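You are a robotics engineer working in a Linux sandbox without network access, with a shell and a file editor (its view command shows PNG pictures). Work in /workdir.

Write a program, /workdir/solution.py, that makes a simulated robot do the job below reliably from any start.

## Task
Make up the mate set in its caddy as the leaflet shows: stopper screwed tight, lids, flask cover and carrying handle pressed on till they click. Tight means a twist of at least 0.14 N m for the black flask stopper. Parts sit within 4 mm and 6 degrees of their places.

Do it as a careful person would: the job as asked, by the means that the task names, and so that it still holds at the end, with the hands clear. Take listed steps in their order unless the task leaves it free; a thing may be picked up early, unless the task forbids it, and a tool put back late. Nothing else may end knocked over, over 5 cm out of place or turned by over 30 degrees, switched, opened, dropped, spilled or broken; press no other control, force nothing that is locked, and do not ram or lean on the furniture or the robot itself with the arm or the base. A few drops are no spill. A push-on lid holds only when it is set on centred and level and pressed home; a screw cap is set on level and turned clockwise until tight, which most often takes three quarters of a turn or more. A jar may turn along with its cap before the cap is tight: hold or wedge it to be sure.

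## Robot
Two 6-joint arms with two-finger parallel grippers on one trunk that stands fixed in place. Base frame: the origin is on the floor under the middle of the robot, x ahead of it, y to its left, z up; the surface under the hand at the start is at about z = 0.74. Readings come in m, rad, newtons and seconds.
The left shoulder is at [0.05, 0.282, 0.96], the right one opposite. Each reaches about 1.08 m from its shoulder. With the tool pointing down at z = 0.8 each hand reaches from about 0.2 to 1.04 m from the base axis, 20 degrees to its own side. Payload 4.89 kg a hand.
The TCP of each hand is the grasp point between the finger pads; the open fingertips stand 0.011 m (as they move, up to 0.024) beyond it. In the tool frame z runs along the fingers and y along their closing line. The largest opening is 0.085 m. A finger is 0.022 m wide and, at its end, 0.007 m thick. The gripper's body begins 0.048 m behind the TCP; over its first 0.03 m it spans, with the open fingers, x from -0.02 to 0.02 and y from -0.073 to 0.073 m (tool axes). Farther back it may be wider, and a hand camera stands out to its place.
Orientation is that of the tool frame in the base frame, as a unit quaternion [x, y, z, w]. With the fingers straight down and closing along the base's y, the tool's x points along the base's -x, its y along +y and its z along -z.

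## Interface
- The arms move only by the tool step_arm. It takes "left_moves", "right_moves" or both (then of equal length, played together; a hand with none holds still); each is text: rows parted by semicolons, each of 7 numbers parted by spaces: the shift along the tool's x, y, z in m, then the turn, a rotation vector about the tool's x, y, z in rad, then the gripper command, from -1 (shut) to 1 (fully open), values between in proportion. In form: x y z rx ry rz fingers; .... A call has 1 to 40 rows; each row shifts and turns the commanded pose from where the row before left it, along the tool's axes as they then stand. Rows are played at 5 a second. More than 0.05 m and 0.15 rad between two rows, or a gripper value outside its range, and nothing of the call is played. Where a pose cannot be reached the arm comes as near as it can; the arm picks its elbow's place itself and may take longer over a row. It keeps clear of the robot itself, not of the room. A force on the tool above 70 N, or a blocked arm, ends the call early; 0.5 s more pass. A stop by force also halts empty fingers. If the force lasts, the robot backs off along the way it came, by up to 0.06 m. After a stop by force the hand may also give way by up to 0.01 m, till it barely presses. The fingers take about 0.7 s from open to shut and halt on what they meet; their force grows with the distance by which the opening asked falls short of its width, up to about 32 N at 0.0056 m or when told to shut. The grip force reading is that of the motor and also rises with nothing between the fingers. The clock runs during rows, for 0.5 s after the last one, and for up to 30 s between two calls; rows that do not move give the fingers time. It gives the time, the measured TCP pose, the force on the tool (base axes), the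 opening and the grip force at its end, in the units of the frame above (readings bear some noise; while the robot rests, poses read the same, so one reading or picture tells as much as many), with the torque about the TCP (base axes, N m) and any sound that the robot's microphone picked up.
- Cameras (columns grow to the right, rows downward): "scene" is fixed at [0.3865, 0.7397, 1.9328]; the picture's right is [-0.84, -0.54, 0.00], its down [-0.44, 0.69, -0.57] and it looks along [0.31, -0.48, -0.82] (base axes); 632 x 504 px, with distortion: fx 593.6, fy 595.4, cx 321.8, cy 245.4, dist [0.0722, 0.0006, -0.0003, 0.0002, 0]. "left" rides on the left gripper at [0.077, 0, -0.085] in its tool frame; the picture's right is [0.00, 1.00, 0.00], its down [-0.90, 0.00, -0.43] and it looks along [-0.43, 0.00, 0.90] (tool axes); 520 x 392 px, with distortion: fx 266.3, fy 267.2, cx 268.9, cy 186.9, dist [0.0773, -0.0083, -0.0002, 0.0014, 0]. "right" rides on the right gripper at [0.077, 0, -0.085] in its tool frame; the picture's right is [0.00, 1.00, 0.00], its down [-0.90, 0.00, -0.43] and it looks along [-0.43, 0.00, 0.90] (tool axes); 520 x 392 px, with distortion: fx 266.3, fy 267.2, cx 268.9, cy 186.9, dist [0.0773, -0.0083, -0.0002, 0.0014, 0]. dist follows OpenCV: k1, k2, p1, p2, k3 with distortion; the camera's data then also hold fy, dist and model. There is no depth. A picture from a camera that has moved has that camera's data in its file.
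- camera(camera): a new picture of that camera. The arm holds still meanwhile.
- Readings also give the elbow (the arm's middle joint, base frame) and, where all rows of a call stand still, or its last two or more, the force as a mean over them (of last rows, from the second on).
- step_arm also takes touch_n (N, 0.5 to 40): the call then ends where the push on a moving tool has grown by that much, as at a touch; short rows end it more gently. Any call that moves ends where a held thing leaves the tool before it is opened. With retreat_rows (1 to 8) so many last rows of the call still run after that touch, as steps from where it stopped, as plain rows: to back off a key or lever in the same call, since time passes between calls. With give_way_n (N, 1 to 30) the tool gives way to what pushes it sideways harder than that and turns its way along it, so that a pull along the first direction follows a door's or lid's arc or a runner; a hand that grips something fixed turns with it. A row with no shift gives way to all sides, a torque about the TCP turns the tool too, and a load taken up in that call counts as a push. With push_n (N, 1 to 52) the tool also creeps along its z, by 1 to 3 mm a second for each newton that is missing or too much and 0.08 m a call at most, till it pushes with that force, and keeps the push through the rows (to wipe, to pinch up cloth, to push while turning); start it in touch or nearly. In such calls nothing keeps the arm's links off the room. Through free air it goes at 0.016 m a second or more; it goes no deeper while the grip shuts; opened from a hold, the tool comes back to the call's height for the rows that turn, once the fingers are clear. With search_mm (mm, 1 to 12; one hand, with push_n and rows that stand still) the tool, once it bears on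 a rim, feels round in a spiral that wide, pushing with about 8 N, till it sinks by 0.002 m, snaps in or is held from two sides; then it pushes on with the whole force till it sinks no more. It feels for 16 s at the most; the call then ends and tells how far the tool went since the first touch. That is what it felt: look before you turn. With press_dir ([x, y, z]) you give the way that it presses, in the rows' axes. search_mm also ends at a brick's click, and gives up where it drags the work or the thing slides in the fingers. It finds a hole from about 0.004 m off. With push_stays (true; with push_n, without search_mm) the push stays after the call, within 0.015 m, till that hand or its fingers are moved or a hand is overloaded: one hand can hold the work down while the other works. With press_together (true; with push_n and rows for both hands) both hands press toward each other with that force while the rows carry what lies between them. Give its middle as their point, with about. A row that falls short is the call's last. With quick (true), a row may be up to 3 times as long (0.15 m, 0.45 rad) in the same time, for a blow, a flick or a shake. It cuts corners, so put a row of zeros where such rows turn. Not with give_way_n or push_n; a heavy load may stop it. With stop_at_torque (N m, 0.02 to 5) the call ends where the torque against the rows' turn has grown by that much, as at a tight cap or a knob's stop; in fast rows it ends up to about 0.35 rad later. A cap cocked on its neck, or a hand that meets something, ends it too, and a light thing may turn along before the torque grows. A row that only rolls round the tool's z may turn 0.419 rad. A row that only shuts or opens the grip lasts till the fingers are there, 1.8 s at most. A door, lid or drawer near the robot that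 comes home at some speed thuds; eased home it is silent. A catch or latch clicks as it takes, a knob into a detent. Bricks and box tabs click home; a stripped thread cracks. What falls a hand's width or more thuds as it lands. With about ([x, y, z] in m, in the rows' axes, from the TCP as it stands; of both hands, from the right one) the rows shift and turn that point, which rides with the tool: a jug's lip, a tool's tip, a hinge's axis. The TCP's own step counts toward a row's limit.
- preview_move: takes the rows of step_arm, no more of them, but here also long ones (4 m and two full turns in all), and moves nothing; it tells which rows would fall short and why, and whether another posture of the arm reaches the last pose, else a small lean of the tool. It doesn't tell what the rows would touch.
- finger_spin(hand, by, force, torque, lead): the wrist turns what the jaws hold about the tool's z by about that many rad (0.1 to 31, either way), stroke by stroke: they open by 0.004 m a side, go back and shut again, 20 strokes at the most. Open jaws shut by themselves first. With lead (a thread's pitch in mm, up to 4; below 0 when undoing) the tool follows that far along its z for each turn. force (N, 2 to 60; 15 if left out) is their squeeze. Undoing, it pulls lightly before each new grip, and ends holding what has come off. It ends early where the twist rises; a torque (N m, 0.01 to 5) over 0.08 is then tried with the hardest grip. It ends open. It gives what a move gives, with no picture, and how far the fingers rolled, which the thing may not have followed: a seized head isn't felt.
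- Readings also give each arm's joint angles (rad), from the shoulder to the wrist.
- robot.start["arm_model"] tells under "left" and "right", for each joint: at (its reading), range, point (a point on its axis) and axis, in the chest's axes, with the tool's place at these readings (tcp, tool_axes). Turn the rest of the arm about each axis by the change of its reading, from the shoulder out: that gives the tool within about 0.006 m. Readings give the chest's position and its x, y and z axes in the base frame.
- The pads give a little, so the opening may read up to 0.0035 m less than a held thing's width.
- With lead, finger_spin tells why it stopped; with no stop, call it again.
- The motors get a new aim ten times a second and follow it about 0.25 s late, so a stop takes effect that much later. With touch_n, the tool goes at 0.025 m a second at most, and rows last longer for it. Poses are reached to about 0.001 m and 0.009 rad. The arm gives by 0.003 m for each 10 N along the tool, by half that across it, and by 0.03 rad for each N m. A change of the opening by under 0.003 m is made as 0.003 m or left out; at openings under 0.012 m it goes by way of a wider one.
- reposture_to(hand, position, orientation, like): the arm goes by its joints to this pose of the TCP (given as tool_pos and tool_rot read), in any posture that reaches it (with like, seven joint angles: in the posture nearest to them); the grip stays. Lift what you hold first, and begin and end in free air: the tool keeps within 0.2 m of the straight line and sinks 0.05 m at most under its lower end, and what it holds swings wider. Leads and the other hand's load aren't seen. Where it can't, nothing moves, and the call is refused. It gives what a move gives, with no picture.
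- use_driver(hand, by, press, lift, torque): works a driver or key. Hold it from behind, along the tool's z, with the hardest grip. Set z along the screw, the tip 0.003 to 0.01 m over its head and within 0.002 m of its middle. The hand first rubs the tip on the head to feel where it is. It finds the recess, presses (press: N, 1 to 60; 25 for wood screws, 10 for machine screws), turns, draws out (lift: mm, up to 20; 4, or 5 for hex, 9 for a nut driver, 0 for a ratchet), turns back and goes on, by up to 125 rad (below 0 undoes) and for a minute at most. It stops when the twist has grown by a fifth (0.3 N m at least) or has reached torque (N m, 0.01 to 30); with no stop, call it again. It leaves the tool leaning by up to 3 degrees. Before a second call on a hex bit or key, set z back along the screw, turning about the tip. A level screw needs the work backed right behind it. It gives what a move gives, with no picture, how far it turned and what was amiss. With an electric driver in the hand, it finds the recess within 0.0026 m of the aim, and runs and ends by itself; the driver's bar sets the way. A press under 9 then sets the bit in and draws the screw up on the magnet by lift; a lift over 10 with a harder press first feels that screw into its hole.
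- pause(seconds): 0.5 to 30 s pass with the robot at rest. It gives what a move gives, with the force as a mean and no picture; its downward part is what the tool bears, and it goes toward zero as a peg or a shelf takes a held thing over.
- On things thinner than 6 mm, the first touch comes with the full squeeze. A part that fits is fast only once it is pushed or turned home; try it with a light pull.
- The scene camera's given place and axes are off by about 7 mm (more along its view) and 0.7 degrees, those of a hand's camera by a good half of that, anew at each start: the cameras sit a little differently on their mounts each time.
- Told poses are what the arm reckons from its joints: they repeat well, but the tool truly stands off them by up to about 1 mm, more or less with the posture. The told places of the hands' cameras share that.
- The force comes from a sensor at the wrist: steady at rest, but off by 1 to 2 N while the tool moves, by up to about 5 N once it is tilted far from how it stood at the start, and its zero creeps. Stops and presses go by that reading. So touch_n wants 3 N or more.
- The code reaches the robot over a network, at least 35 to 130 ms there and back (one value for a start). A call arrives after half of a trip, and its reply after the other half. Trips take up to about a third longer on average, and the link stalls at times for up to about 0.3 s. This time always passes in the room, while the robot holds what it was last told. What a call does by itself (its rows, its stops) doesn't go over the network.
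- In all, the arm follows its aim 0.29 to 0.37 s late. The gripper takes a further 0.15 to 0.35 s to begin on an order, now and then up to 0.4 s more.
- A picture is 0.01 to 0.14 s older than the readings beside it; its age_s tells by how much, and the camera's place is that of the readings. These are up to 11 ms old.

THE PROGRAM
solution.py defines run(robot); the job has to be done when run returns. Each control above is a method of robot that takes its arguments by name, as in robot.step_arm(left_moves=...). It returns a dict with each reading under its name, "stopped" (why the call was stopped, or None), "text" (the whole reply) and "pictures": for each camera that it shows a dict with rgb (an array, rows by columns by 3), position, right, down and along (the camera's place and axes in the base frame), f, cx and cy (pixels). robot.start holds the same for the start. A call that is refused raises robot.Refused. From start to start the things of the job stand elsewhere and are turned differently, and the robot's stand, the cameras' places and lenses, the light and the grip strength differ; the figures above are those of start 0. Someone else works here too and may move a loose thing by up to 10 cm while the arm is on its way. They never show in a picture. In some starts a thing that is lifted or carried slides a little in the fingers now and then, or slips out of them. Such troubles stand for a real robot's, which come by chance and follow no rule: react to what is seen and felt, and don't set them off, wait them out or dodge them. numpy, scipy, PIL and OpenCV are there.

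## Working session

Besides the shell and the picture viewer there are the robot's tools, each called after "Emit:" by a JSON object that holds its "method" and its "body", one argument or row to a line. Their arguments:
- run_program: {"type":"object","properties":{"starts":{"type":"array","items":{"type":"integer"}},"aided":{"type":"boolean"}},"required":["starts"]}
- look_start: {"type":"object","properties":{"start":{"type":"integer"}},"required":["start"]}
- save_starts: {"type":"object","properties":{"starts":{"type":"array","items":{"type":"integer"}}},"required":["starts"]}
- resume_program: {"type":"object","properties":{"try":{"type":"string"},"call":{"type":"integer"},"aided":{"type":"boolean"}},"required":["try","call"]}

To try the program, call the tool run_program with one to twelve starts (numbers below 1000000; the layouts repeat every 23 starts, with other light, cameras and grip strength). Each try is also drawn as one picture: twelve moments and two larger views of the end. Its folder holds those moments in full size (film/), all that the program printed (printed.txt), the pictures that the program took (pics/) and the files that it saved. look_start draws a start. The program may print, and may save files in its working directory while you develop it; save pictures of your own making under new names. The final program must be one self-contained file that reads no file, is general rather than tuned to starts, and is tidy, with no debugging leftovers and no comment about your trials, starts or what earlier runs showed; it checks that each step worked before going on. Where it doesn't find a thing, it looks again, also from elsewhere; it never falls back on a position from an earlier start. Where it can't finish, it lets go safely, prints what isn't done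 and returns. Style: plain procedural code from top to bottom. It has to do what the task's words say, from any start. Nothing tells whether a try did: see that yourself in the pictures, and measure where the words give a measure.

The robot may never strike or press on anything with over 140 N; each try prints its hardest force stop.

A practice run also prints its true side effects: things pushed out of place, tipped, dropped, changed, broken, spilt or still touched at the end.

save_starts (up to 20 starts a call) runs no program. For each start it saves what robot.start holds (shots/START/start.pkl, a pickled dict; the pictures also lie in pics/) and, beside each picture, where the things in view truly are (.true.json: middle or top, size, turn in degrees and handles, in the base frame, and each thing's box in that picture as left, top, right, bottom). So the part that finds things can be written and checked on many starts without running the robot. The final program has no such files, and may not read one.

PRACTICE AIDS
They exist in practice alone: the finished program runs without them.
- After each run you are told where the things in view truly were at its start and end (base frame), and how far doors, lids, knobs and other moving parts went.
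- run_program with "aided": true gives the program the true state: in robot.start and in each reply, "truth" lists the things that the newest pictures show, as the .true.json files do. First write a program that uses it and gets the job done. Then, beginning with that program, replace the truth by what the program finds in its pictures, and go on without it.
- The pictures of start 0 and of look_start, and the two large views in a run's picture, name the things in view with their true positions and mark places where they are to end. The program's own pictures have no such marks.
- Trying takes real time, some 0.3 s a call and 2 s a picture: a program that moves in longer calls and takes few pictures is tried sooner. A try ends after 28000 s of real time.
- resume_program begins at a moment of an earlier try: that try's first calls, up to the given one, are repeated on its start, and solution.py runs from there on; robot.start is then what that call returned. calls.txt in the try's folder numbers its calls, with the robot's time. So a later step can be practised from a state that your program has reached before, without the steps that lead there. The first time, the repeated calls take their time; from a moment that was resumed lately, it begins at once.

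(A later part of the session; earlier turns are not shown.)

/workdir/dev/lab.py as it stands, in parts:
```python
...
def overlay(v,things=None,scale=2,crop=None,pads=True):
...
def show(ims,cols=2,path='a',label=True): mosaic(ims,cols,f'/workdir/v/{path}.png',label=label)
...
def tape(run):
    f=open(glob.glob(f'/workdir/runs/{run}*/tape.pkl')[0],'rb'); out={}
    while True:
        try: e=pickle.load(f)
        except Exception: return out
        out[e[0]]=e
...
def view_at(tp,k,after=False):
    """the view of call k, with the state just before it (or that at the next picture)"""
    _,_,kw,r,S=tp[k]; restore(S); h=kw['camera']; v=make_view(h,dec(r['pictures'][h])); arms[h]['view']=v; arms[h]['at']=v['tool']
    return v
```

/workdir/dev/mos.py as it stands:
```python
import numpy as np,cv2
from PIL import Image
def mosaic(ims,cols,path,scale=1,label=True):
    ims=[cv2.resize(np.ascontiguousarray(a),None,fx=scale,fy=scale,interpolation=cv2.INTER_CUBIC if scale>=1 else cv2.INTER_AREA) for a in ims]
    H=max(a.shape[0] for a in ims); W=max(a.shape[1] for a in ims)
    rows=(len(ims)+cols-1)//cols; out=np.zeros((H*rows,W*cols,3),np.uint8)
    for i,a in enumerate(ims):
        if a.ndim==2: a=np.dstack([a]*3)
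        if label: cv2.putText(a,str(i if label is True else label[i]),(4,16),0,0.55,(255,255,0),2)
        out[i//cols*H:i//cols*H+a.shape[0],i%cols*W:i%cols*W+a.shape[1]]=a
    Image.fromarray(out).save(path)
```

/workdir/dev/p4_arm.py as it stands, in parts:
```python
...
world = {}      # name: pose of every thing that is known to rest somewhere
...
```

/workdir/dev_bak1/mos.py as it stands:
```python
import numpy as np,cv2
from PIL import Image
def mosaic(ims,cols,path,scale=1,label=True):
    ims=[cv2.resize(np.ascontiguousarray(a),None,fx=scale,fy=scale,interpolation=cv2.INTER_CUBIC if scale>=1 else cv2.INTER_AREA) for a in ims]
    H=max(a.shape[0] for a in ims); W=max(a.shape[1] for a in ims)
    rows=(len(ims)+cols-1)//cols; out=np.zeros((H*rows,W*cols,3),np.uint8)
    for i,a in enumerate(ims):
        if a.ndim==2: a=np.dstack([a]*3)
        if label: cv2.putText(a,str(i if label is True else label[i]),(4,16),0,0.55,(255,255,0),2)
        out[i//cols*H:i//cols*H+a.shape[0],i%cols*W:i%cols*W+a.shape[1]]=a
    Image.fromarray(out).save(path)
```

```bash
cd /workdir/runs; for d in 036_*; do echo == $d; grep -E "^(DROP|TROUBLE|GIVEUP|rake|Traceback|hunt)" $d/log.txt | cut -c1-120 | uniq -c; done; grep -E "^(====|TROUBLE|plan|rake|hunt|down|width)|stop [0-9]+: [^t]" 036_start191/log.txt | cut -c1-170 | head -120
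```

```text
== 036_start172
      1 TROUBLE the green tin slipped out of the fingers
      1 TROUBLE the handle slipped out of the fingers
== 036_start185
== 036_start187
      1 TROUBLE the fingers did not get hold of the mate
      1 TROUBLE the mate slipped out of the fingers
== 036_start188
      1 TROUBLE the divider 1 slipped out of the fingers
      1 TROUBLE the fingers did not get hold of the divider 1
      1 TROUBLE the cover does not go in
== 036_start190
      1 TROUBLE the green tin slipped out of the fingers
      1 TROUBLE the fingers did not get hold of the stopper
== 036_start191
      1 TROUBLE the flask is not where it should be
      1 TROUBLE the stopper does not sit in the fingers as it was taken
      1 TROUBLE the right hand did not arrive: stopped in row 22 (right hand): the force on the tool passed its limit at 70 N (t
      1 TROUBLE the right hand did not arrive: stopped in row 13 (right hand): the force on the tool passed its limit at 88 N (t
      1 TROUBLE the right hand did not arrive: stopped in row 13 (right hand): the force on the tool passed its limit at 78 N (t
      1 TROUBLE the right hand did not arrive: stopped in row 13 (right hand): the force on the tool passed its limit at 79 N (t
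      1 TROUBLE the right hand did not arrive: stopped in row 13 (right hand): the force on the tool passed its limit at 91 N (t
      1 TROUBLE the stopper slipped out of the fingers
      1 TROUBLE the flask does not sit in the fingers as it was taken
      1 hunt []
      1 TROUBLE the stopper is not to be seen
      1 hunt [(4, 58)]
      1 TROUBLE the red lid is not where it should be
      1 hunt []
      1 TROUBLE the red lid is not to be seen
      1 hunt [(5, 63), (5, 47), (4, 43), (5, 58), (2, 41), (3, 42)]
      1 TROUBLE the red lid is not where it should be
      1 hunt []
      1 TROUBLE the red lid is not to be seen
      1 hunt []
      1 TROUBLE the red lid is not to be seen
      1 hunt []
      1 TROUBLE the red lid is not to be seen
      1 hunt [(5, 54), (3, 44)]
      1 rake red lid None None None
      1 TROUBLE there is no way to grip the red lid
      1 hunt [(6, 66)]
      1 rake red lid None None None
      1 TROUBLE there is no way to grip the red lid
      1 hunt []
      1 TROUBLE the red lid is not to be seen
== 036_start192
      1 TROUBLE the green tin slipped out of the fingers
      3 TROUBLE there is no free way for the right hand
      1 rake green tin [0.5 0.9 0. ] right [[ 322.1 -557.9 -764.8]
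      1 TROUBLE the pourer 1 does not go in
      1 TROUBLE the pourer 1 does not sit in the fingers as it was taken
      1 TROUBLE the pourer 1 does not go in
      1 TROUBLE the pourer 1 does not sit in the fingers as it was taken
      2 TROUBLE the pourer 2 slipped out of the fingers
      2 TROUBLE the brush is not to be seen
== 036_start193
==== caddy call 32 t 85
plan caddy left pitch 0 lean 0/0 roll 38/125 open 33/33 room 12.0/12.0 to [771.  70. 740.]
width 8.8 9.0
down 0.1
==== divider 1 call 49 t 148
plan divider 1 left pitch 0 lean 0/0 roll -6/-52 open 83/85 room 7.0/5.2 to [791.3   5.2 748. ]
width 68.9 68.6
==== divider 2 call 69 t 191
plan divider 2 left pitch 0 lean 0/0 roll -6/-56 open 85/85 room 8.2/6.0 to [770.9  70.2 747.8]
width 68.9 68.6
==== divider 3 call 89 t 225
plan divider 3 left pitch 5 lean 5/5 roll -6/-62 open 85/85 room 8.2/4.5 to [750.7 134.9 747.9]
width 68.9 68.6
==== green tin call 118 t 269
plan green tin left pitch 50 lean 45/50 roll -71/123 open 79/79 room 1.2/2.0 to [781.7  37.7 747.7]
width 56.7 55.2
==== red tin call 148 t 342
plan red tin right pitch 15 lean 15/15 roll -1/-76 open 79/79 room 7.4/2.6 to [760.7 103.  747.6]
width 56.3 55.2
==== mate call 169 t 388
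plan mate left pitch 0 lean 0/0 roll -5/-52 open 80/80 room 12.1/11.6 to [741.  169.3 748.6]
width 56.3 56.4
==== flask call 190 t 430
plan flask left pitch 0 lean 0/0 roll 7/2 open 79/79 room 12.1/12.1 to [801.7 -27.  747.9]
width 55.6 55.2
==== stopper call 210 t 466
plan stopper left pitch 0 lean 0/0 roll 5/2 open 64/64 room 10.1/8.5 to [802.2 -28.7 882.5]
width 39.9 40.0
width 54.2 55.2
TROUBLE the flask is not where it should be
==== stopper call 282 t 637
plan stopper right pitch 5 lean 5/5 roll -146/63 open 64/64 room 9.0/7.6 to [803.  -27.6 882.9]
width 39.2 40.0
TROUBLE the stopper does not sit in the fingers as it was taken
==== flask call 325 t 738
TROUBLE the right hand did not arrive: stopped in row 22 (right hand): the force on the tool passed its limit at 70 N (the readings are from after the stop); the commande
==== flask call 345 t 812
TROUBLE the right hand did not arrive: stopped in row 13 (right hand): the force on the tool passed its limit at 88 N (the readings are from after the stop); the commande
==== flask call 365 t 886
TROUBLE the right hand did not arrive: stopped in row 13 (right hand): the force on the tool passed its limit at 78 N (the readings are from after the stop); the commande
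==== flask call 385 t 960
TROUBLE the right hand did not arrive: stopped in row 13 (right hand): the force on the tool passed its limit at 79 N (the readings are from after the stop); the commande
==== flask call 405 t 1035
TROUBLE the right hand did not arrive: stopped in row 13 (right hand): the force on the tool passed its limit at 91 N (the readings are from after the stop); the commande
TROUBLE the stopper slipped out of the fingers
==== flask call 442 t 1132
plan flask left pitch 40 lean 50/40 roll -97/-123 open 79/79 room 4.4/12.0 to [802.1 -26.  748.3]
width 56.0 55.2
TROUBLE the flask does not sit in the fingers as it was taken
==== flask call 475 t 1241
==== stopper call 492 t 1297
hunt []
TROUBLE the stopper is not to be seen
==== stopper call 538 t 1434
width 55.6 55.2
==== pourer 1 call 577 t 1551
plan pourer 1 right pitch 0 lean 0/0 roll 4/-50 open 42/42 room 5.6/5.6 to [782.2  40.6 817.2]
width 18.5 17.6
==== pourer 2 call 604 t 1608
plan pourer 2 right pitch 0 lean 0/0 roll 75/-1 open 42/42 room 5.6/5.6 to [762.8 103.9 817.1]
width 18.9 17.6
==== red lid call 638 t 1669
hunt [(4, 58)]
plan red lid left pitch 10 lean 4/10 roll 113/80 open 81/81 room 1.3/4.8 to [763.3 102.6 812.9]
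TROUBLE the red lid is not where it should be
==== red lid call 688 t 1828
hunt []
TROUBLE the red lid is not to be seen
==== red lid call 733 t 1971
hunt [(5, 63), (5, 47), (4, 43), (5, 58), (2, 41), (3, 42)]
plan red lid left pitch 5 lean 8/5 roll 112/74 open 81/81 room 2.0/5.4 to [762.4 102.9 812.6]
TROUBLE the red lid is not where it should be
==== red lid call 781 t 2124
hunt []
TROUBLE the red lid is not to be seen
==== red lid call 828 t 2289
hunt []
TROUBLE the red lid is not to be seen
==== red lid call 875 t 2452
hunt []
TROUBLE the red lid is not to be seen
==== red lid call 920 t 2594
hunt [(5, 54), (3, 44)]
rake red lid None None None
TROUBLE there is no way to grip the red lid
==== red lid call 965 t 2768
hunt [(6, 66)]
rake red lid None None None
TROUBLE there is no way to grip the red lid
==== red lid call 1012 t 2958
hunt []
TROUBLE the red lid is not to be seen
```

View /workdir/runs/036_start191/film.png

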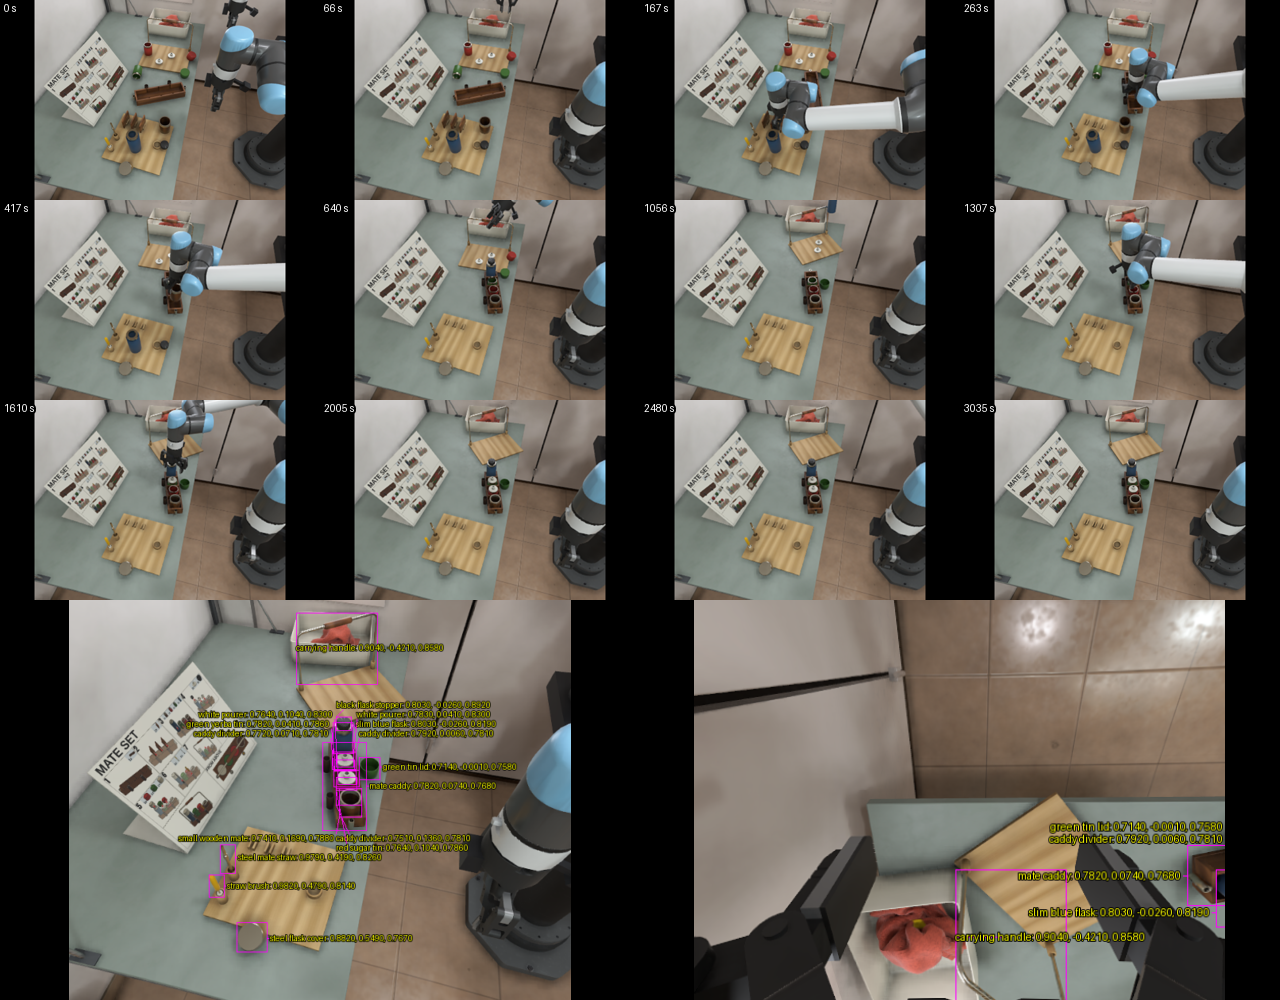

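```bash
cd /workdir/runs; sed -n '/==== stopper call 210/,/==== flask call 365/p' 036_start191/log.txt | grep -vE "^  (left board|right board|leaflet|divider|straw|brush|mate|green|red|pourer|cover|handle)|near (div|green|red|mate|pour|cover|left|right|handle|brush|straw)|packed (div|green|red|mate)|^#[0-9]+ pic|^mount" | cut -c1-190
```

```text
==== stopper call 210 t 466
  inspect stopper [0. 0. 0.] [0. 0. 0.] n198 e53 w53 c89
     rest stopper [743.2 406.8 765.6] 
plan stopper left pitch 0 lean 0/0 roll 5/2 open 64/64 room 10.1/8.5 to [802.2 -28.7 882.5]
  near stopper [ 0.1  0.1 -0. ] [-0. -0. -0.] n70 e53 w47 c92
#222 t500 step l {'touch_n': 6} F [ 0.  -0.6  0.4] M [11. -1.  0.] w64.0 
  near stopper [-0.2 -0.3 -0. ] [ 0. -0.  0.] n146 e52 w47 c91
width 39.9 40.0
grip off [ 0.6  0.6 -0.3  2.4 -2.1 -0.7]
  load0 stopper [-0.1  0.  -0.2] [-0. -0. -0.] n59 e47 w46 c82
  load0 stopper [-0.   0.  -0.1] [-0. -0. -0.] n60 e55 w49 c86
  near caddy [ 0.1 -0.3 -0. ] [-0. -0.  0.] n224 e72 w60 c76
  near flask [-0.   0.1 -0. ] [0. 0. 0.] n123 e71 w68 c62
  load0 stopper [-0.1  0.  -0.2] [-0. -0.  0.] n59 e48 w44 c89
#233 t516 step l {'touch_n': 5} F [-0.4 -0.3  1.1] M [-6. -5. -1.] w39.5 stop 7: touch
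touch (0, 0) 0.4 [ 0.1 -0.1  0.4 -5.9  1.  -0.8]
screw left [802.3 -28.9 840.9] [ 85.5 -44.5 -26.8] 15
  far flask [9.4 0.9 0.1] [0. 0. 0.] n79 e70 w50 c89
#240 t530 step l {'touch_n': 6} F [-1.   0.6 -3.6] M [-24. -70.  -1.] w75.6 
  near flask [ 0.4 -0.2  0.1] [-0.  0. -0.] n120 e60 w50 c88
width 54.2 55.2
  far flask [-3.2  4.4  0. ] [-0. -0. -0.] n84 e38 w30 c58
   truth []
TROUBLE the flask is not where it should be
  near caddy [0.5 1.3 0.4] [ 0.  -0.   0.1] n1077 e68 w64 c82
  packed flask [0. 0. 0.] [0. 0. 0.] n309 e29 w25 c80
  packed stopper [0. 0. 0.] [0. 0. 0.] n196 e21 w15 c69
  caddy [781.7  73.9 768.4] y108 T0 n1053 e69 w64 c82 
  flask [803.  -27.6 819.4] y108 T0 n309 e29 w25 c80 
  stopper [812.8 -26.9 897.4] y108 T0 n196 e21 w15 c69 
==== stopper call 282 t 637
  inspect stopper [0. 0. 0.] [0. 0. 0.] n199 e51 w48 c82
     rest stopper [804.8 -23.8 898.9] 
plan stopper right pitch 5 lean 5/5 roll -146/63 open 64/64 room 9.0/7.6 to [803.  -27.6 882.9]
  near stopper [0.1 0.3 0. ] [-0.1 -0.2  0.1] n63 e59 w52 c75
#294 t668 step r {'touch_n': 6} F [-0.6  0.8  0.7] M [-11. -10.   1.] w64.0 
  near stopper [-0.1  0.  -0. ] [-0.  -0.4 -0. ] n141 e55 w44 c84
width 39.2 40.0
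grip off [ 0.5 -0.2  0.1  5.1 -4.7 -5.2]
  load0 stopper [0.3 0.1 0.2] [-0.  0. -0.] n63 e44 w38 c89
  load0 stopper [-0.4 -0.7  1. ] [2.  2.3 0. ] n154 e50 w53 c37
TROUBLE the stopper does not sit in the fingers as it was taken
#311 t707 step r {} F [-1.3  1.1 -0.5] M [-8. 24. -2.] w39.2 heard: thud, thud, thud
  near caddy [-0.3 -0.2 -0.2] [-0.  -0.  -0.1] n753 e70 w68 c87
  packed flask [0. 0. 0.] [0. 0. 0.] n173 e16 w12 c8
  caddy [781.4  73.6 767.8] y107 T0 n856 e70 w68 c86 
flask MISSING []
stopper MISSING []
==== flask call 325 t 738
#327 t767 step r {} F [-1.1  0.6  4.3] M [-39.  19.   0.] w39.2 stop 22: the force on the tool passed its limit at 70 N (the readings are from after the stop)
TROUBLE the right hand did not arrive: stopped in row 22 (right hand): the force on the tool passed its limit at 70 N (the readings are from after the stop); the commanded pose is now the me
  near caddy [ 0.1  0.1 -0.1] [0. 0. 0.] n1036 e70 w68 c80
  far handle [10.7 -4.8 -0. ] [ -0.8   2.9 -10.8] n106 e36 w31 c60
  far pourer 1 [ 0.1 -5.   0. ] [0. 0. 0.] n13 e60 w47 c50
  caddy [781.4  73.7 767.9] y107 T0 n944 e70 w68 c80 
flask MISSING []
stopper MISSING []
==== flask call 345 t 812
#347 t850 step r {} F [0.1 0.7 2.7] M [-6. -2.  0.] w39.2 stop 13: the force on the tool passed its limit at 88 N (the readings are from after the stop)
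TROUBLE the right hand did not arrive: stopped in row 13 (right hand): the force on the tool passed its limit at 88 N (the readings are from after the stop); the commanded pose is now the me
  near caddy [-0.  -0.1 -0.3] [ 0. -0.  0.] n759 e71 w70 c84
  caddy [781.4  73.6 767.7] y107 T0 n801 e71 w70 c86 
flask MISSING []
stopper MISSING []
==== flask call 365 t 886
```

```bash
cd /workdir/dev; cat ctx.sh; cat pic.py; grep -nE "^#(23[4-9]|24[0-9]|25[0-9]) " ../runs/036_start191/log.txt | cut -c1-150; ls ../runs/036_start191/pics | sed -n 1,200p | tr '\n' ' ' | cut -c1-1500
```

```text
# ctx.sh run pattern lines_before [name]: condensed context before each match
grep -vE "^mount|^  packed|^#[0-9]+ pic|^     held|^grip off" /workdir/runs/$1/log.txt | awk -v nm="$4" '/^  (near|far) /{if(index($0,nm)==0) next} /^  [a-z 0-9]+ \[.*y-?[0-9]+ T/{if(index($0,nm)==0) next} {print}' | grep -m ${M:-2} -B$3 -E "$2" | cut -c1-${W:-150}
# pic.py run call[:x0,y0,x1,y1][r] ... : overlay with the state at the NEXT picture (i.e. after fits); 'r' = raw
exec(open('/workdir/dev/lab.py').read())
tp=tape(sys.argv[1]); ims=[]; labs=[]; sc=float(os.environ.get('S',1.5))
for a in sys.argv[2:]:
    raw=a.endswith('r'); a=a.rstrip('r'); k,*c=a.split(':'); k=int(k); c=[int(x) for x in c[0].split(',')] if c else None
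    v=view_at(tp,k); h=v['hand']
    if not raw:
        if arms[h]['held']: confirm_load(h,[v])
        if 'caddy' in world and in_sight(v,apply(world['caddy'],MODELS['caddy']['edges'][:,:3]),{}).sum()>50: confirm('caddy',[v])
    if raw:
        im=cv2.resize(np.clip(v['image']*float(os.environ.get('G',1)),0,255).astype(np.uint8),None,fx=sc,fy=sc,interpolation=cv2.INTER_CUBIC)
        if c: im=im[int(c[1]*sc):int(c[3]*sc),int(c[0]*sc):int(c[2]*sc)]
    else: im=overlay(v,scale=sc,crop=c)
    ims.append(im); labs.append(k)
show(ims,int(os.environ.get('C',2)),label=labs)
256:#238 pic left
258:#240 t530 step l {'touch_n': 6} F [-1.   0.6 -3.6] M [-24. -70.  -1.] w75.6 
259:#241 pic left
262:#245 pic right
264:#248 pic right
267:#255 pic left
268:#257 pic left
269:#259 pic left
000_left.json 000_left.png 000_right.json 000_right.png 000_scene.json 000_scene.png 006_left.json 006_left.png 009_left.json 009_left.png 011_left.json 011_left.png 014_left.json 014_left.png 016_left.json 016_left.png 019_left.json 019_left.png 022_left.json 022_left.png 026_right.json 026_right.png 028_right.json 028_right.png 031_right.json 031_right.png 034_right.json 034_right.png 036_right.json 036_right.png 039_right.json 039_right.png 042_right.json 042_right.png 048_left.json 048_left.png 051_left.json 051_left.png 055_left.json 055_left.png 057_left.json 057_left.png 063_left.json 063_left.png 067_left.json 067_left.png 071_left.json 071_left.png 074_left.json 074_left.png 077_left.json 077_left.png 080_left.json 080_left.png 087_left.json 087_left.png 090_left.json 090_left.png 094_left.json 094_left.png 097_left.json 097_left.png 1000_right.json 1000_right.png 1005_left.json 1005_left.png 1007_left.json 1007_left.png 1009_left.json 1009_left.png 100_left.json 100_left.png 1011_left.json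 1011_left.png 1013_left.json 1013_left.png 1015_left.json 1015_left.png 1017_left.json 1017_left.png 1020_right.json 1020_right.png 1022_right.json 1022_right.png 1025_right.json 1025_right.png 1027_right.json 1027_right.png 1029_right.json 1029_right.png 1031_right.json 1031_right.png 1034_right.json 1034_right.png 1036_right.json 1036_right.png 1038_right.json 1038_right.png 103_left.json 103_left.png 1041_right.json 1041_right.png 1043_right.json 1043_right.png 1046_right.json 
```

```bash
cd /workdir/dev; grep -n "def show" -A12 lab.py; grep -n "def view_at" -A14 lab.py; cat > x89.py <<'E'
exec(open('/workdir/dev/lab.py').read())
tp=tape('036_start191'); ims=[]; labs=[]
for k in (238,241,245,248):
    v=view_at(tp,k); ims.append(overlay(v,scale=1.4)); labs.append(k)
    print(k, world['flask'][:3,3]*1000, world['stopper'][:3,3]*1000)
show(ims,2,label=labs)
E
python x89.py
```

```text
35:def show(ims,cols=2,path='a',label=True): mosaic(ims,cols,f'/workdir/v/{path}.png',label=label)
36-np.set_printoptions(precision=1,suppress=True,linewidth=170)
37-
38-def dec(p): return dict(p,rgb=cv2.imdecode(p['rgb'],1))
39-def tape(run):
40-    f=open(glob.glob(f'/workdir/runs/{run}*/tape.pkl')[0],'rb'); out={}
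41-    while True:
42-        try: e=pickle.load(f)
43-        except Exception: return out
44-        out[e[0]]=e
45-def restore(S):
46-    world.clear(); world.update(S['world']); world.pop('beyond',None); world['table']=world['table'] if world['table'][0,3] else pose([0.611,0.05,0.74]); packed.clear(); packed.update(S['packed'] if isinstance(S['packed'],dict) else {}); arms.clear(); arms.update(copy.deepcopy(S['arms']))
47-def view_at(tp,k,after=False):
47:def view_at(tp,k,after=False):
48-    """the view of call k, with the state just before it (or that at the next picture)"""
49-    _,_,kw,r,S=tp[k]; restore(S); h=kw['camera']; v=make_view(h,dec(r['pictures'][h])); arms[h]['view']=v; arms[h]['at']=v['tool']
50-    return v
238 [802.3 -28.9 747.9] [802.3 -28.9 882.4]
241 [811.7 -28.  748. ] [811.7 -28.  882.5]
245 [802.3 -28.9 747.9] [812.1 -28.2 882.6]
248 [802.3 -28.9 747.9] [812.1 -28.2 882.6]
```

View /workdir/v/a.png

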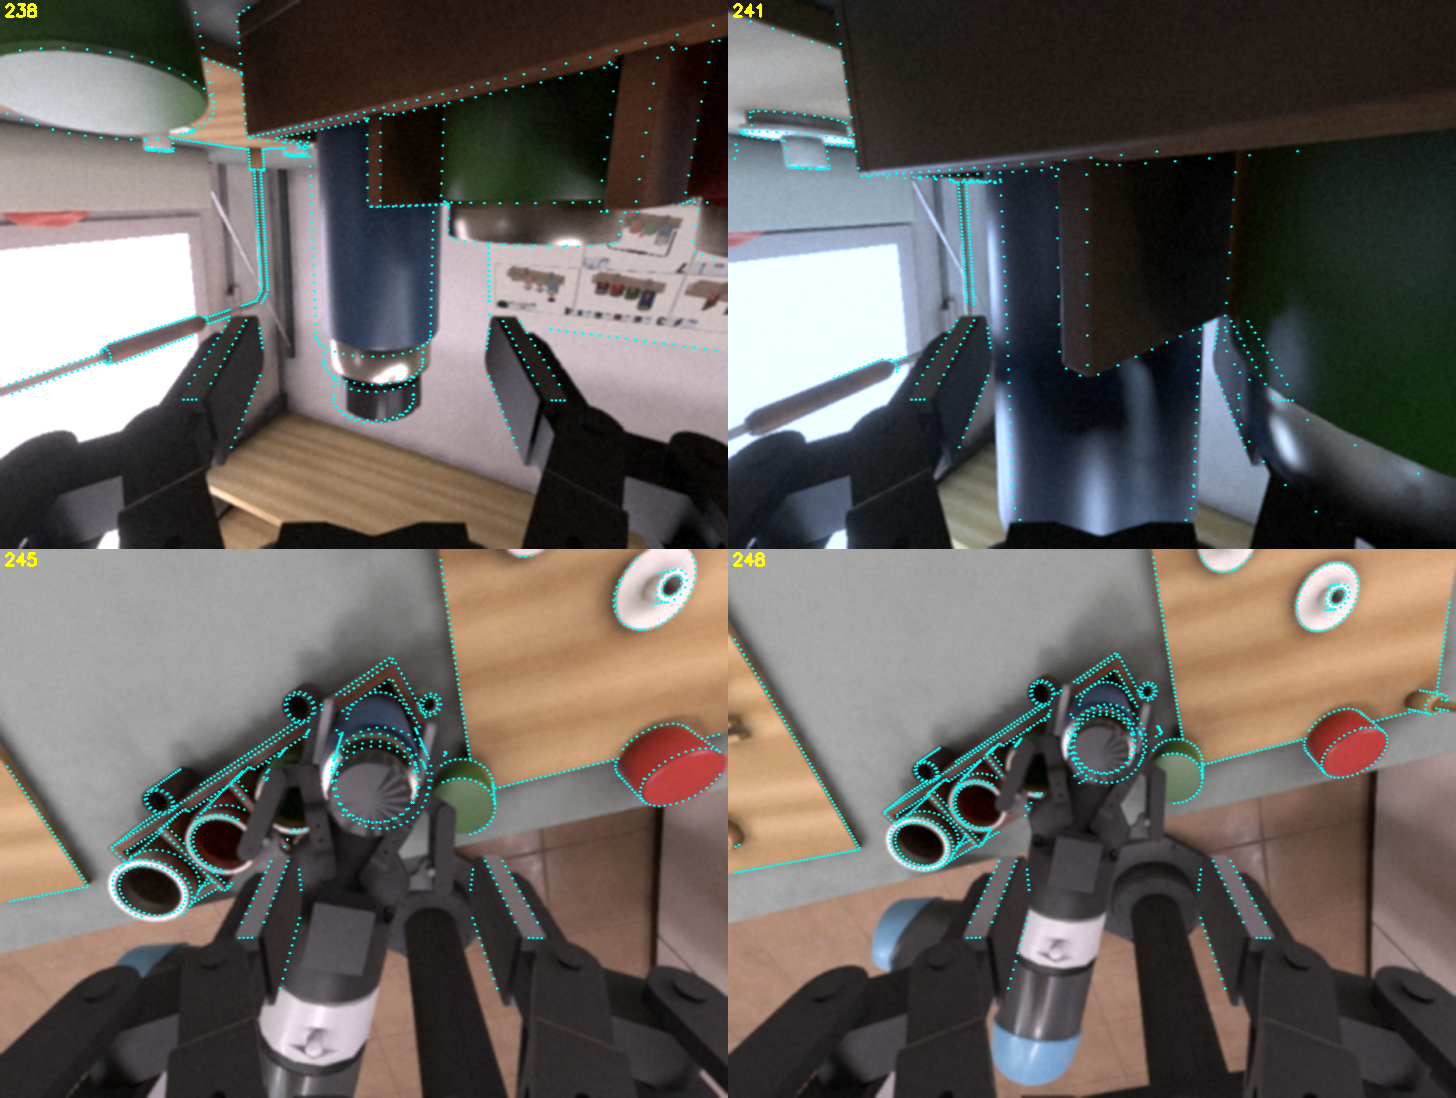

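```bash
cd /workdir/runs; grep -E "^(====|TROUBLE|plan|rake|hunt|down|width|touch|pressed)|stop [0-9]+: [^t]|load[0-9] pourer|rest " 036_start192/log.txt | sed -n '/==== green tin/,$p' | cut -c1-150 | head -150
```

```text
==== green tin call 120 t 265
     rest green tin [ 941.6 -225.5  784.4] 
plan green tin right pitch 5 lean 13/5 roll 153/-52 open 79/79 room 12.0/4.1 to [752.9 -10.  747.8]
width 56.4 55.2
TROUBLE the green tin slipped out of the fingers
==== green tin call 171 t 397
     rest green tin [ 936.9 -293.5  778.6] 
plan green tin right pitch 65 lean 25/65 roll -102/-58 open 79/79 room 3.5/12.0 to [ 850. -305.  751.]
TROUBLE there is no free way for the right hand
==== green tin call 209 t 497
     rest green tin [ 936.9 -293.8  778.6] 
plan green tin right pitch 65 lean 25/65 roll -102/-59 open 79/79 room 3.7/12.0 to [ 865. -305.  751.]
TROUBLE there is no free way for the right hand
==== green tin call 247 t 596
     rest green tin [ 936.8 -293.7  778.7] 
plan green tin right pitch 65 lean 25/65 roll -102/-59 open 79/79 room 3.6/12.0 to [ 865.  -305.   751.1]
TROUBLE there is no free way for the right hand
==== green tin call 287 t 716
     rest green tin [ 936.9 -293.7  778.9] 
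rake green tin [0.5 0.9 0. ] right [[ 322.1 -557.9 -764.8]
     rest green tin [ 974.3 -291.3  779.8] 
plan green tin right pitch 100 lean 11/10 roll -92/8 open 79/79 room 11.4/12.0 to [ 888.  -170.   767.6]
width 56.4 55.2
down 3.5
     rest green tin [ 850.1 -159.   767.6] 
     rest green tin [ 849.9 -158.5  767.6] 
plan green tin left pitch 50 lean 41/50 roll -155/-108 open 79/79 room 6.7/1.9 to [751.1  -9.2 748.4]
width 56.4 55.2
touch (0, 0) -0.1 [-1.3  0.5 -0.1  8.  -3.5  0. ]
pressed 6 -0.1
==== red tin call 358 t 938
plan red tin right pitch 0 lean 0/0 roll 0/-57 open 79/79 room 12.1/5.0 to [734.8 -74.9 747.7]
width 56.4 55.2
touch (0, 0) 1.1 [ 0.4 -0.2  1.1  1.6  0.3 -4.3]
pressed 6 1.1
==== mate call 379 t 981
     rest mate [743.9 165.3 790.1] 
plan mate left pitch 0 lean 0/0 roll 2/-75 open 80/80 room 12.1/12.1 to [ 713.4 -139.7  748.6]
width 56.8 56.4
touch (0, 0) 0.0 [0.2 0.2 0.  1.6 0.3 1. ]
pressed 6 -0.1
==== flask call 407 t 1042
     rest flask [867.4 375.6 821.3] 
plan flask left pitch 0 lean 0/0 roll -6/1 open 79/79 room 12.1/12.1 to [771.7  55.2 747.8]
width 56.1 55.2
touch (0, 0) 0.1 [ 0.7 -0.1  0.1 -3.9 -0.4 -3.4]
pressed 6 0.1
==== stopper call 434 t 1098
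     rest stopper [778.2 274.  764.6] 
plan stopper left pitch 0 lean 0/0 roll -1/1 open 64/64 room 12.2/8.5 to [772.   55.8 882.3]
width 40.1 40.0
touch (0, 0) -0.2 [ 0.4  0.  -0.2 -2.3 -3.1  1.2]
width 54.7 55.2
==== pourer 1 call 500 t 1260
plan pourer 1 right pitch 0 lean 0/0 roll 3/-23 open 42/42 room 5.6/5.6 to [753.2 -11.2 816.9]
width 17.3 17.6
  load0 pourer 1 [ 0.1 -0.  -0.2] [ 0.  0. -0.] n48 e82 w78 c69
  load0 pourer 1 [-0.1 -0.  -0.1] [ 0.  0. -0.] n48 e72 w65 c71
  load0 pourer 1 [-0.4 -0.  -0.2] [ 0. -0. -0.] n47 e64 w61 c67
touch (0, 0) -5.0 [-0. -0. -5. -0.  0. -0.]
TROUBLE the pourer 1 does not go in
==== pourer 1 call 535 t 1334
  load0 pourer 1 [-0.1 -2.  -1.3] [ 1.2  1.  -0. ] n114 e51 w48 c29
TROUBLE the pourer 1 does not sit in the fingers as it was taken
==== pourer 1 call 562 t 1406
  load6 pourer 1 [ 0.7 -0.  -4.8] [ 0.   1.6 -0. ] n46 e78 w75 c59
down 1.3
     rest pourer 1 [ 834.7 -185.3  753.2] 
plan pourer 1 right pitch 0 lean 0/0 roll 6/-23 open 42/42 room 5.6/5.6 to [753.6  -8.7 817. ]
width 17.3 17.6
  load0 pourer 1 [0.4 0.  0.1] [-0.   0.1 -0. ] n48 e83 w79 c69
  load0 pourer 1 [-0.3 -0.  -0.2] [ 0. -0. -0.] n47 e61 w59 c68
  load0 pourer 1 [-0.4 -0.  -0.2] [-0. -0. -0.] n47 e66 w64 c66
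touch (0, 0) -5.0 [-0. -0. -5.  0.  0. -0.]
TROUBLE the pourer 1 does not go in
==== pourer 1 call 613 t 1514
  load0 pourer 1 [-0.8 -2.3 -0.7] [-0.2 -0.3 -0. ] n120 e50 w50 c28
TROUBLE the pourer 1 does not sit in the fingers as it was taken
==== pourer 1 call 640 t 1590
  load6 pourer 1 [ 0.5 -0.  -4.4] [ 0.   1.2 -0. ] n45 e75 w72 c62
down 0.8
     rest pourer 1 [ 834.9 -170.   753.2] 
plan pourer 1 right pitch 0 lean 0/0 roll 0/-23 open 42/42 room 5.6/5.6 to [753.4  -8.1 816.9]
width 18.0 17.6
  load0 pourer 1 [ 0.  -0.  -0.2] [0. 0. 0.] n45 e76 w73 c61
  load0 pourer 1 [-0.1  0.  -0.2] [0. 0. 0.] n46 e71 w66 c69
  load0 pourer 1 [-0.1  0.  -0.2] [-0.  0. -0.] n46 e65 w59 c68
touch (0, 0) -0.1 [-0.1 -0.4 -0.1 -4.9  3.5 -4.6]
pressed 18 -0.5
==== pourer 2 call 675 t 1660
plan pourer 2 right pitch 0 lean 0/0 roll 46/3 open 42/42 room 5.6/5.6 to [732.4 -73.2 817.1]
width 18.4 17.6
  load0 pourer 2 [-0.1 -0.  -0.1] [ 0.  0. -0.] n47 e78 w72 c69
TROUBLE the pourer 2 slipped out of the fingers
==== pourer 2 call 718 t 1762
     rest pourer 2 [ 803.4 -390.5  764.2] 
plan pourer 2 right pitch 0 lean 0/0 roll 44/3 open 42/42 room 5.6/5.6 to [732.5 -73.6 817.4]
width 18.7 17.6
  load0 pourer 2 [-0. -0.  0.] [0. 0. 0.] n46 e76 w71 c49
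TROUBLE the pourer 2 slipped out of the fingers
==== pourer 2 call 766 t 1869
     rest pourer 2 [ 794.2 -272.   764.6] 
plan pourer 2 right pitch 0 lean 0/0 roll 2/3 open 42/42 room 5.6/5.6 to [732.9 -74.2 817.3]
width 18.0 17.6
  load0 pourer 2 [ 0.1 -0.  -0.1] [-0.  0. -0.] n46 e83 w81 c61
  load0 pourer 2 [ 0.1 -0.  -0.2] [0. 0. 0.] n46 e74 w69 c68
  load0 pourer 2 [ 0.  -0.  -0.1] [0. 0. 0.] n46 e65 w56 c65
touch (0, 0) -0.0 [ 0.5 -0.3 -0.   2.4 -1.5 -0. ]
pressed 18 -0.5
==== red lid call 793 t 1923
plan red lid right pitch 0 lean 0/0 roll 50/-27 open 81/81 room 7.7/3.2 to [732.6 -74.  812.9]
width 58.1 56.8
touch (0, 0) 0.7 [ 0.4  0.3  0.7  1.2 -1.5  2.8]
pressed 12 -0.2
==== green lid call 813 t 1958
     rest green lid [ 668.1 -259.6  765.3] 
plan green lid left pitch 0 lean 14/0 roll 2/-54 open 81/81 room 9.1/3.5 to [752.7  -7.4 812.6]
width 58.1 56.8
touch (0, 0) 0.5 [-0.3  0.2  0.5  3.  -2.8 -2.3]
pressed 12 -1.4
width 58.1 56.8
==== cover call 854 t 2037
     rest cover [674.5 344.6 767.6] 
plan cover left pitch 0 lean 17/0 roll 33/1 open 79/79 room 8.8/3.5 to [772.7  56.1 874. ]
width 56.4 55.2
touch (0, 0) 1.2 [ 0.2  0.   1.2  0.8 -4.4 -2.9]
pressed 12 0.6
pressed 18 0.5
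pressed 24 -1.0
==== straw call 884 t 2099
plan straw left pitch 0 lean 0/0 roll -6/34 open 31/31 room 12.2/12.2 to [714.3  36.3 746. ]
width 7.1 6.6
touch (0, 0) -0.4 [ 1.2  0.  -0.4  1.3 -3.6  1.3]
pressed 5 -0.5
==== brush call 904 t 2132
plan brush left pitch 0 lean 0/0 roll 0/14 open 36/36 room 12.0/11.1 to [677.1 -94.2 745.8]
width 11.9 11.6
touch (0, 0) -0.5 [ 1.4 -0.2 -0.5  3.7 -7.1  3.7]
pressed 5 -0.6
==== handle call 924 t 2168
plan handle right pitch 0 lean 0/0 roll -14/-55 open 44/44 room 12.1/12.1 to [743.9 -42.8 757.8]
width 19.7 19.8
touch (0, 0) 1.0 [ 0.7 -2.1  1.  -5.3  0.1 -2.9]
pressed 12 0.9
pressed 18 0.8
pressed 24 -0.5
==== brush call 984 t 2320
TROUBLE the brush is not to be seen
==== brush call 1016 t 2413
TROUBLE the brush is not to be seen
```

```bash
cd /workdir/runs; grep -A14 -E "^==== pourer 1 call (500|562|640)" 036_start192/log.txt | head -0; sed -n '/==== pourer 1 call 500/,/TROUBLE/p' 036_start192/log.txt | cut -c1-170; for d in 029_* 03[0-6]_*; do awk -v d=$d '/^plan pourer/{p=1;pl=$7} /^plan [^p]/{p=0} p&&/^width/{w=$2} p&&/^touch \(0, 0\)/{printf "%s:%s ", w,$4; p=0}' $d/log.txt; done | tr ' ' '\n' | sort | tr '\n' ' '
```

```text
==== pourer 1 call 500 t 1260
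plan pourer 1 right pitch 0 lean 0/0 roll 3/-23 open 42/42 room 5.6/5.6 to [753.2 -11.2 816.9]
#503 pic right
  near pourer 1 [ 0.7  0.1 -0. ] [ 0.  0. -0.] n72 e91 w88 c90
#505 t1272 step r {'touch_n': 6} F [-0.3  0.9 -0.4] M [-14.  -5.   0.] w42.2 
#506 pic right
  near pourer 1 [0.  0.1 0.1] [0. 0. 0.] n134 e86 w85 c80
width 17.3 17.6
grip off [-0.2 -0.1 -0.2  1.5 -0.3  3.8]
#509 pic right
  load0 pourer 1 [ 0.1 -0.  -0.2] [ 0.  0. -0.] n48 e82 w78 c69
#511 pic right
  load0 pourer 1 [-0.1 -0.  -0.1] [ 0.  0. -0.] n48 e72 w65 c71
  near caddy [-1.3  1.2  0.3] [ 0.  -0.  -0.1] n185 e77 w72 c72
  far green tin [0.5 2.7 0.2] [-0.   0.  -0.1] n120 e83 w80 c50
#514 pic right
  load0 pourer 1 [-0.4 -0.  -0.2] [ 0. -0. -0.] n47 e64 w61 c67
#516 t1287 step r {'touch_n': 5} F [-0.2  0.9  1.7] M [-23.  -2.   0.] w17.3 
touch (0, 0) -5.0 [-0. -0. -5. -0.  0. -0.]
TROUBLE the pourer 1 does not go in
17.1:-0.3 17.2:-0.3 17.2:-0.5 17.2:-1.0 17.2:-1.0 17.2:0.3 17.2:6.5 17.3:-5.0 17.3:-5.0 17.3:0.3 17.3:0.9 17.5:0.2 17.5:0.2 17.6:-0.1 17.6:-0.2 17.6:-0.3 17.6:-0.5 17.6:0.1 17.6:1.5 17.6:7.0 17.9:-0.1 17.9:-0.1 17.9:-0.4 17.9:-1.1 17.9:0.2 17.9:0.6 17.9:1.0 18.0:-0.0 18.0:-0.1 18.0:-0.1 18.0:-0.2 18.0:-0.3 18.0:-1.8 18.0:0.1 18.0:0.3 18.0:0.5 18.0:0.8 18.1:-0.2 18.1:-0.3 18.1:-0.5 18.1:-0.6 18.1:0.2 18.1:0.4 18.1:1.2 18.1:2.4 18.3:-0.1 18.3:-0.1 18.4:-0.0 18.4:-0.2 18.4:-0.2 18.4:-0.2 18.4:-0.5 18.4:-0.8 18.4:-0.9 18.4:0.3 18.4:0.4 18.4:0.5 18.4:0.5 18.4:0.5 18.4:0.7 18.4:0.8 18.4:0.9 18.5:-0.2 18.5:-0.6 18.5:-0.8 18.5:0.1 18.5:0.1 18.5:0.1 18.5:0.2 18.5:0.3 18.5:0.4 18.5:0.8 18.5:1.0 18.7:-0.0 18.7:-0.1 18.7:-0.7 18.7:0.5 18.7:0.5 18.7:1.6 18.8:-0.2 18.8:-0.9 18.8:0.1 18.8:0.2 18.8:0.2 18.8:6.0 18.9:-0.4 18.9:-1.1 18.9:0.1 18.9:0.1 18.9:0.1 18.9:0.3 18.9:0.5 18.9:1.3 18.9:6.7 
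```

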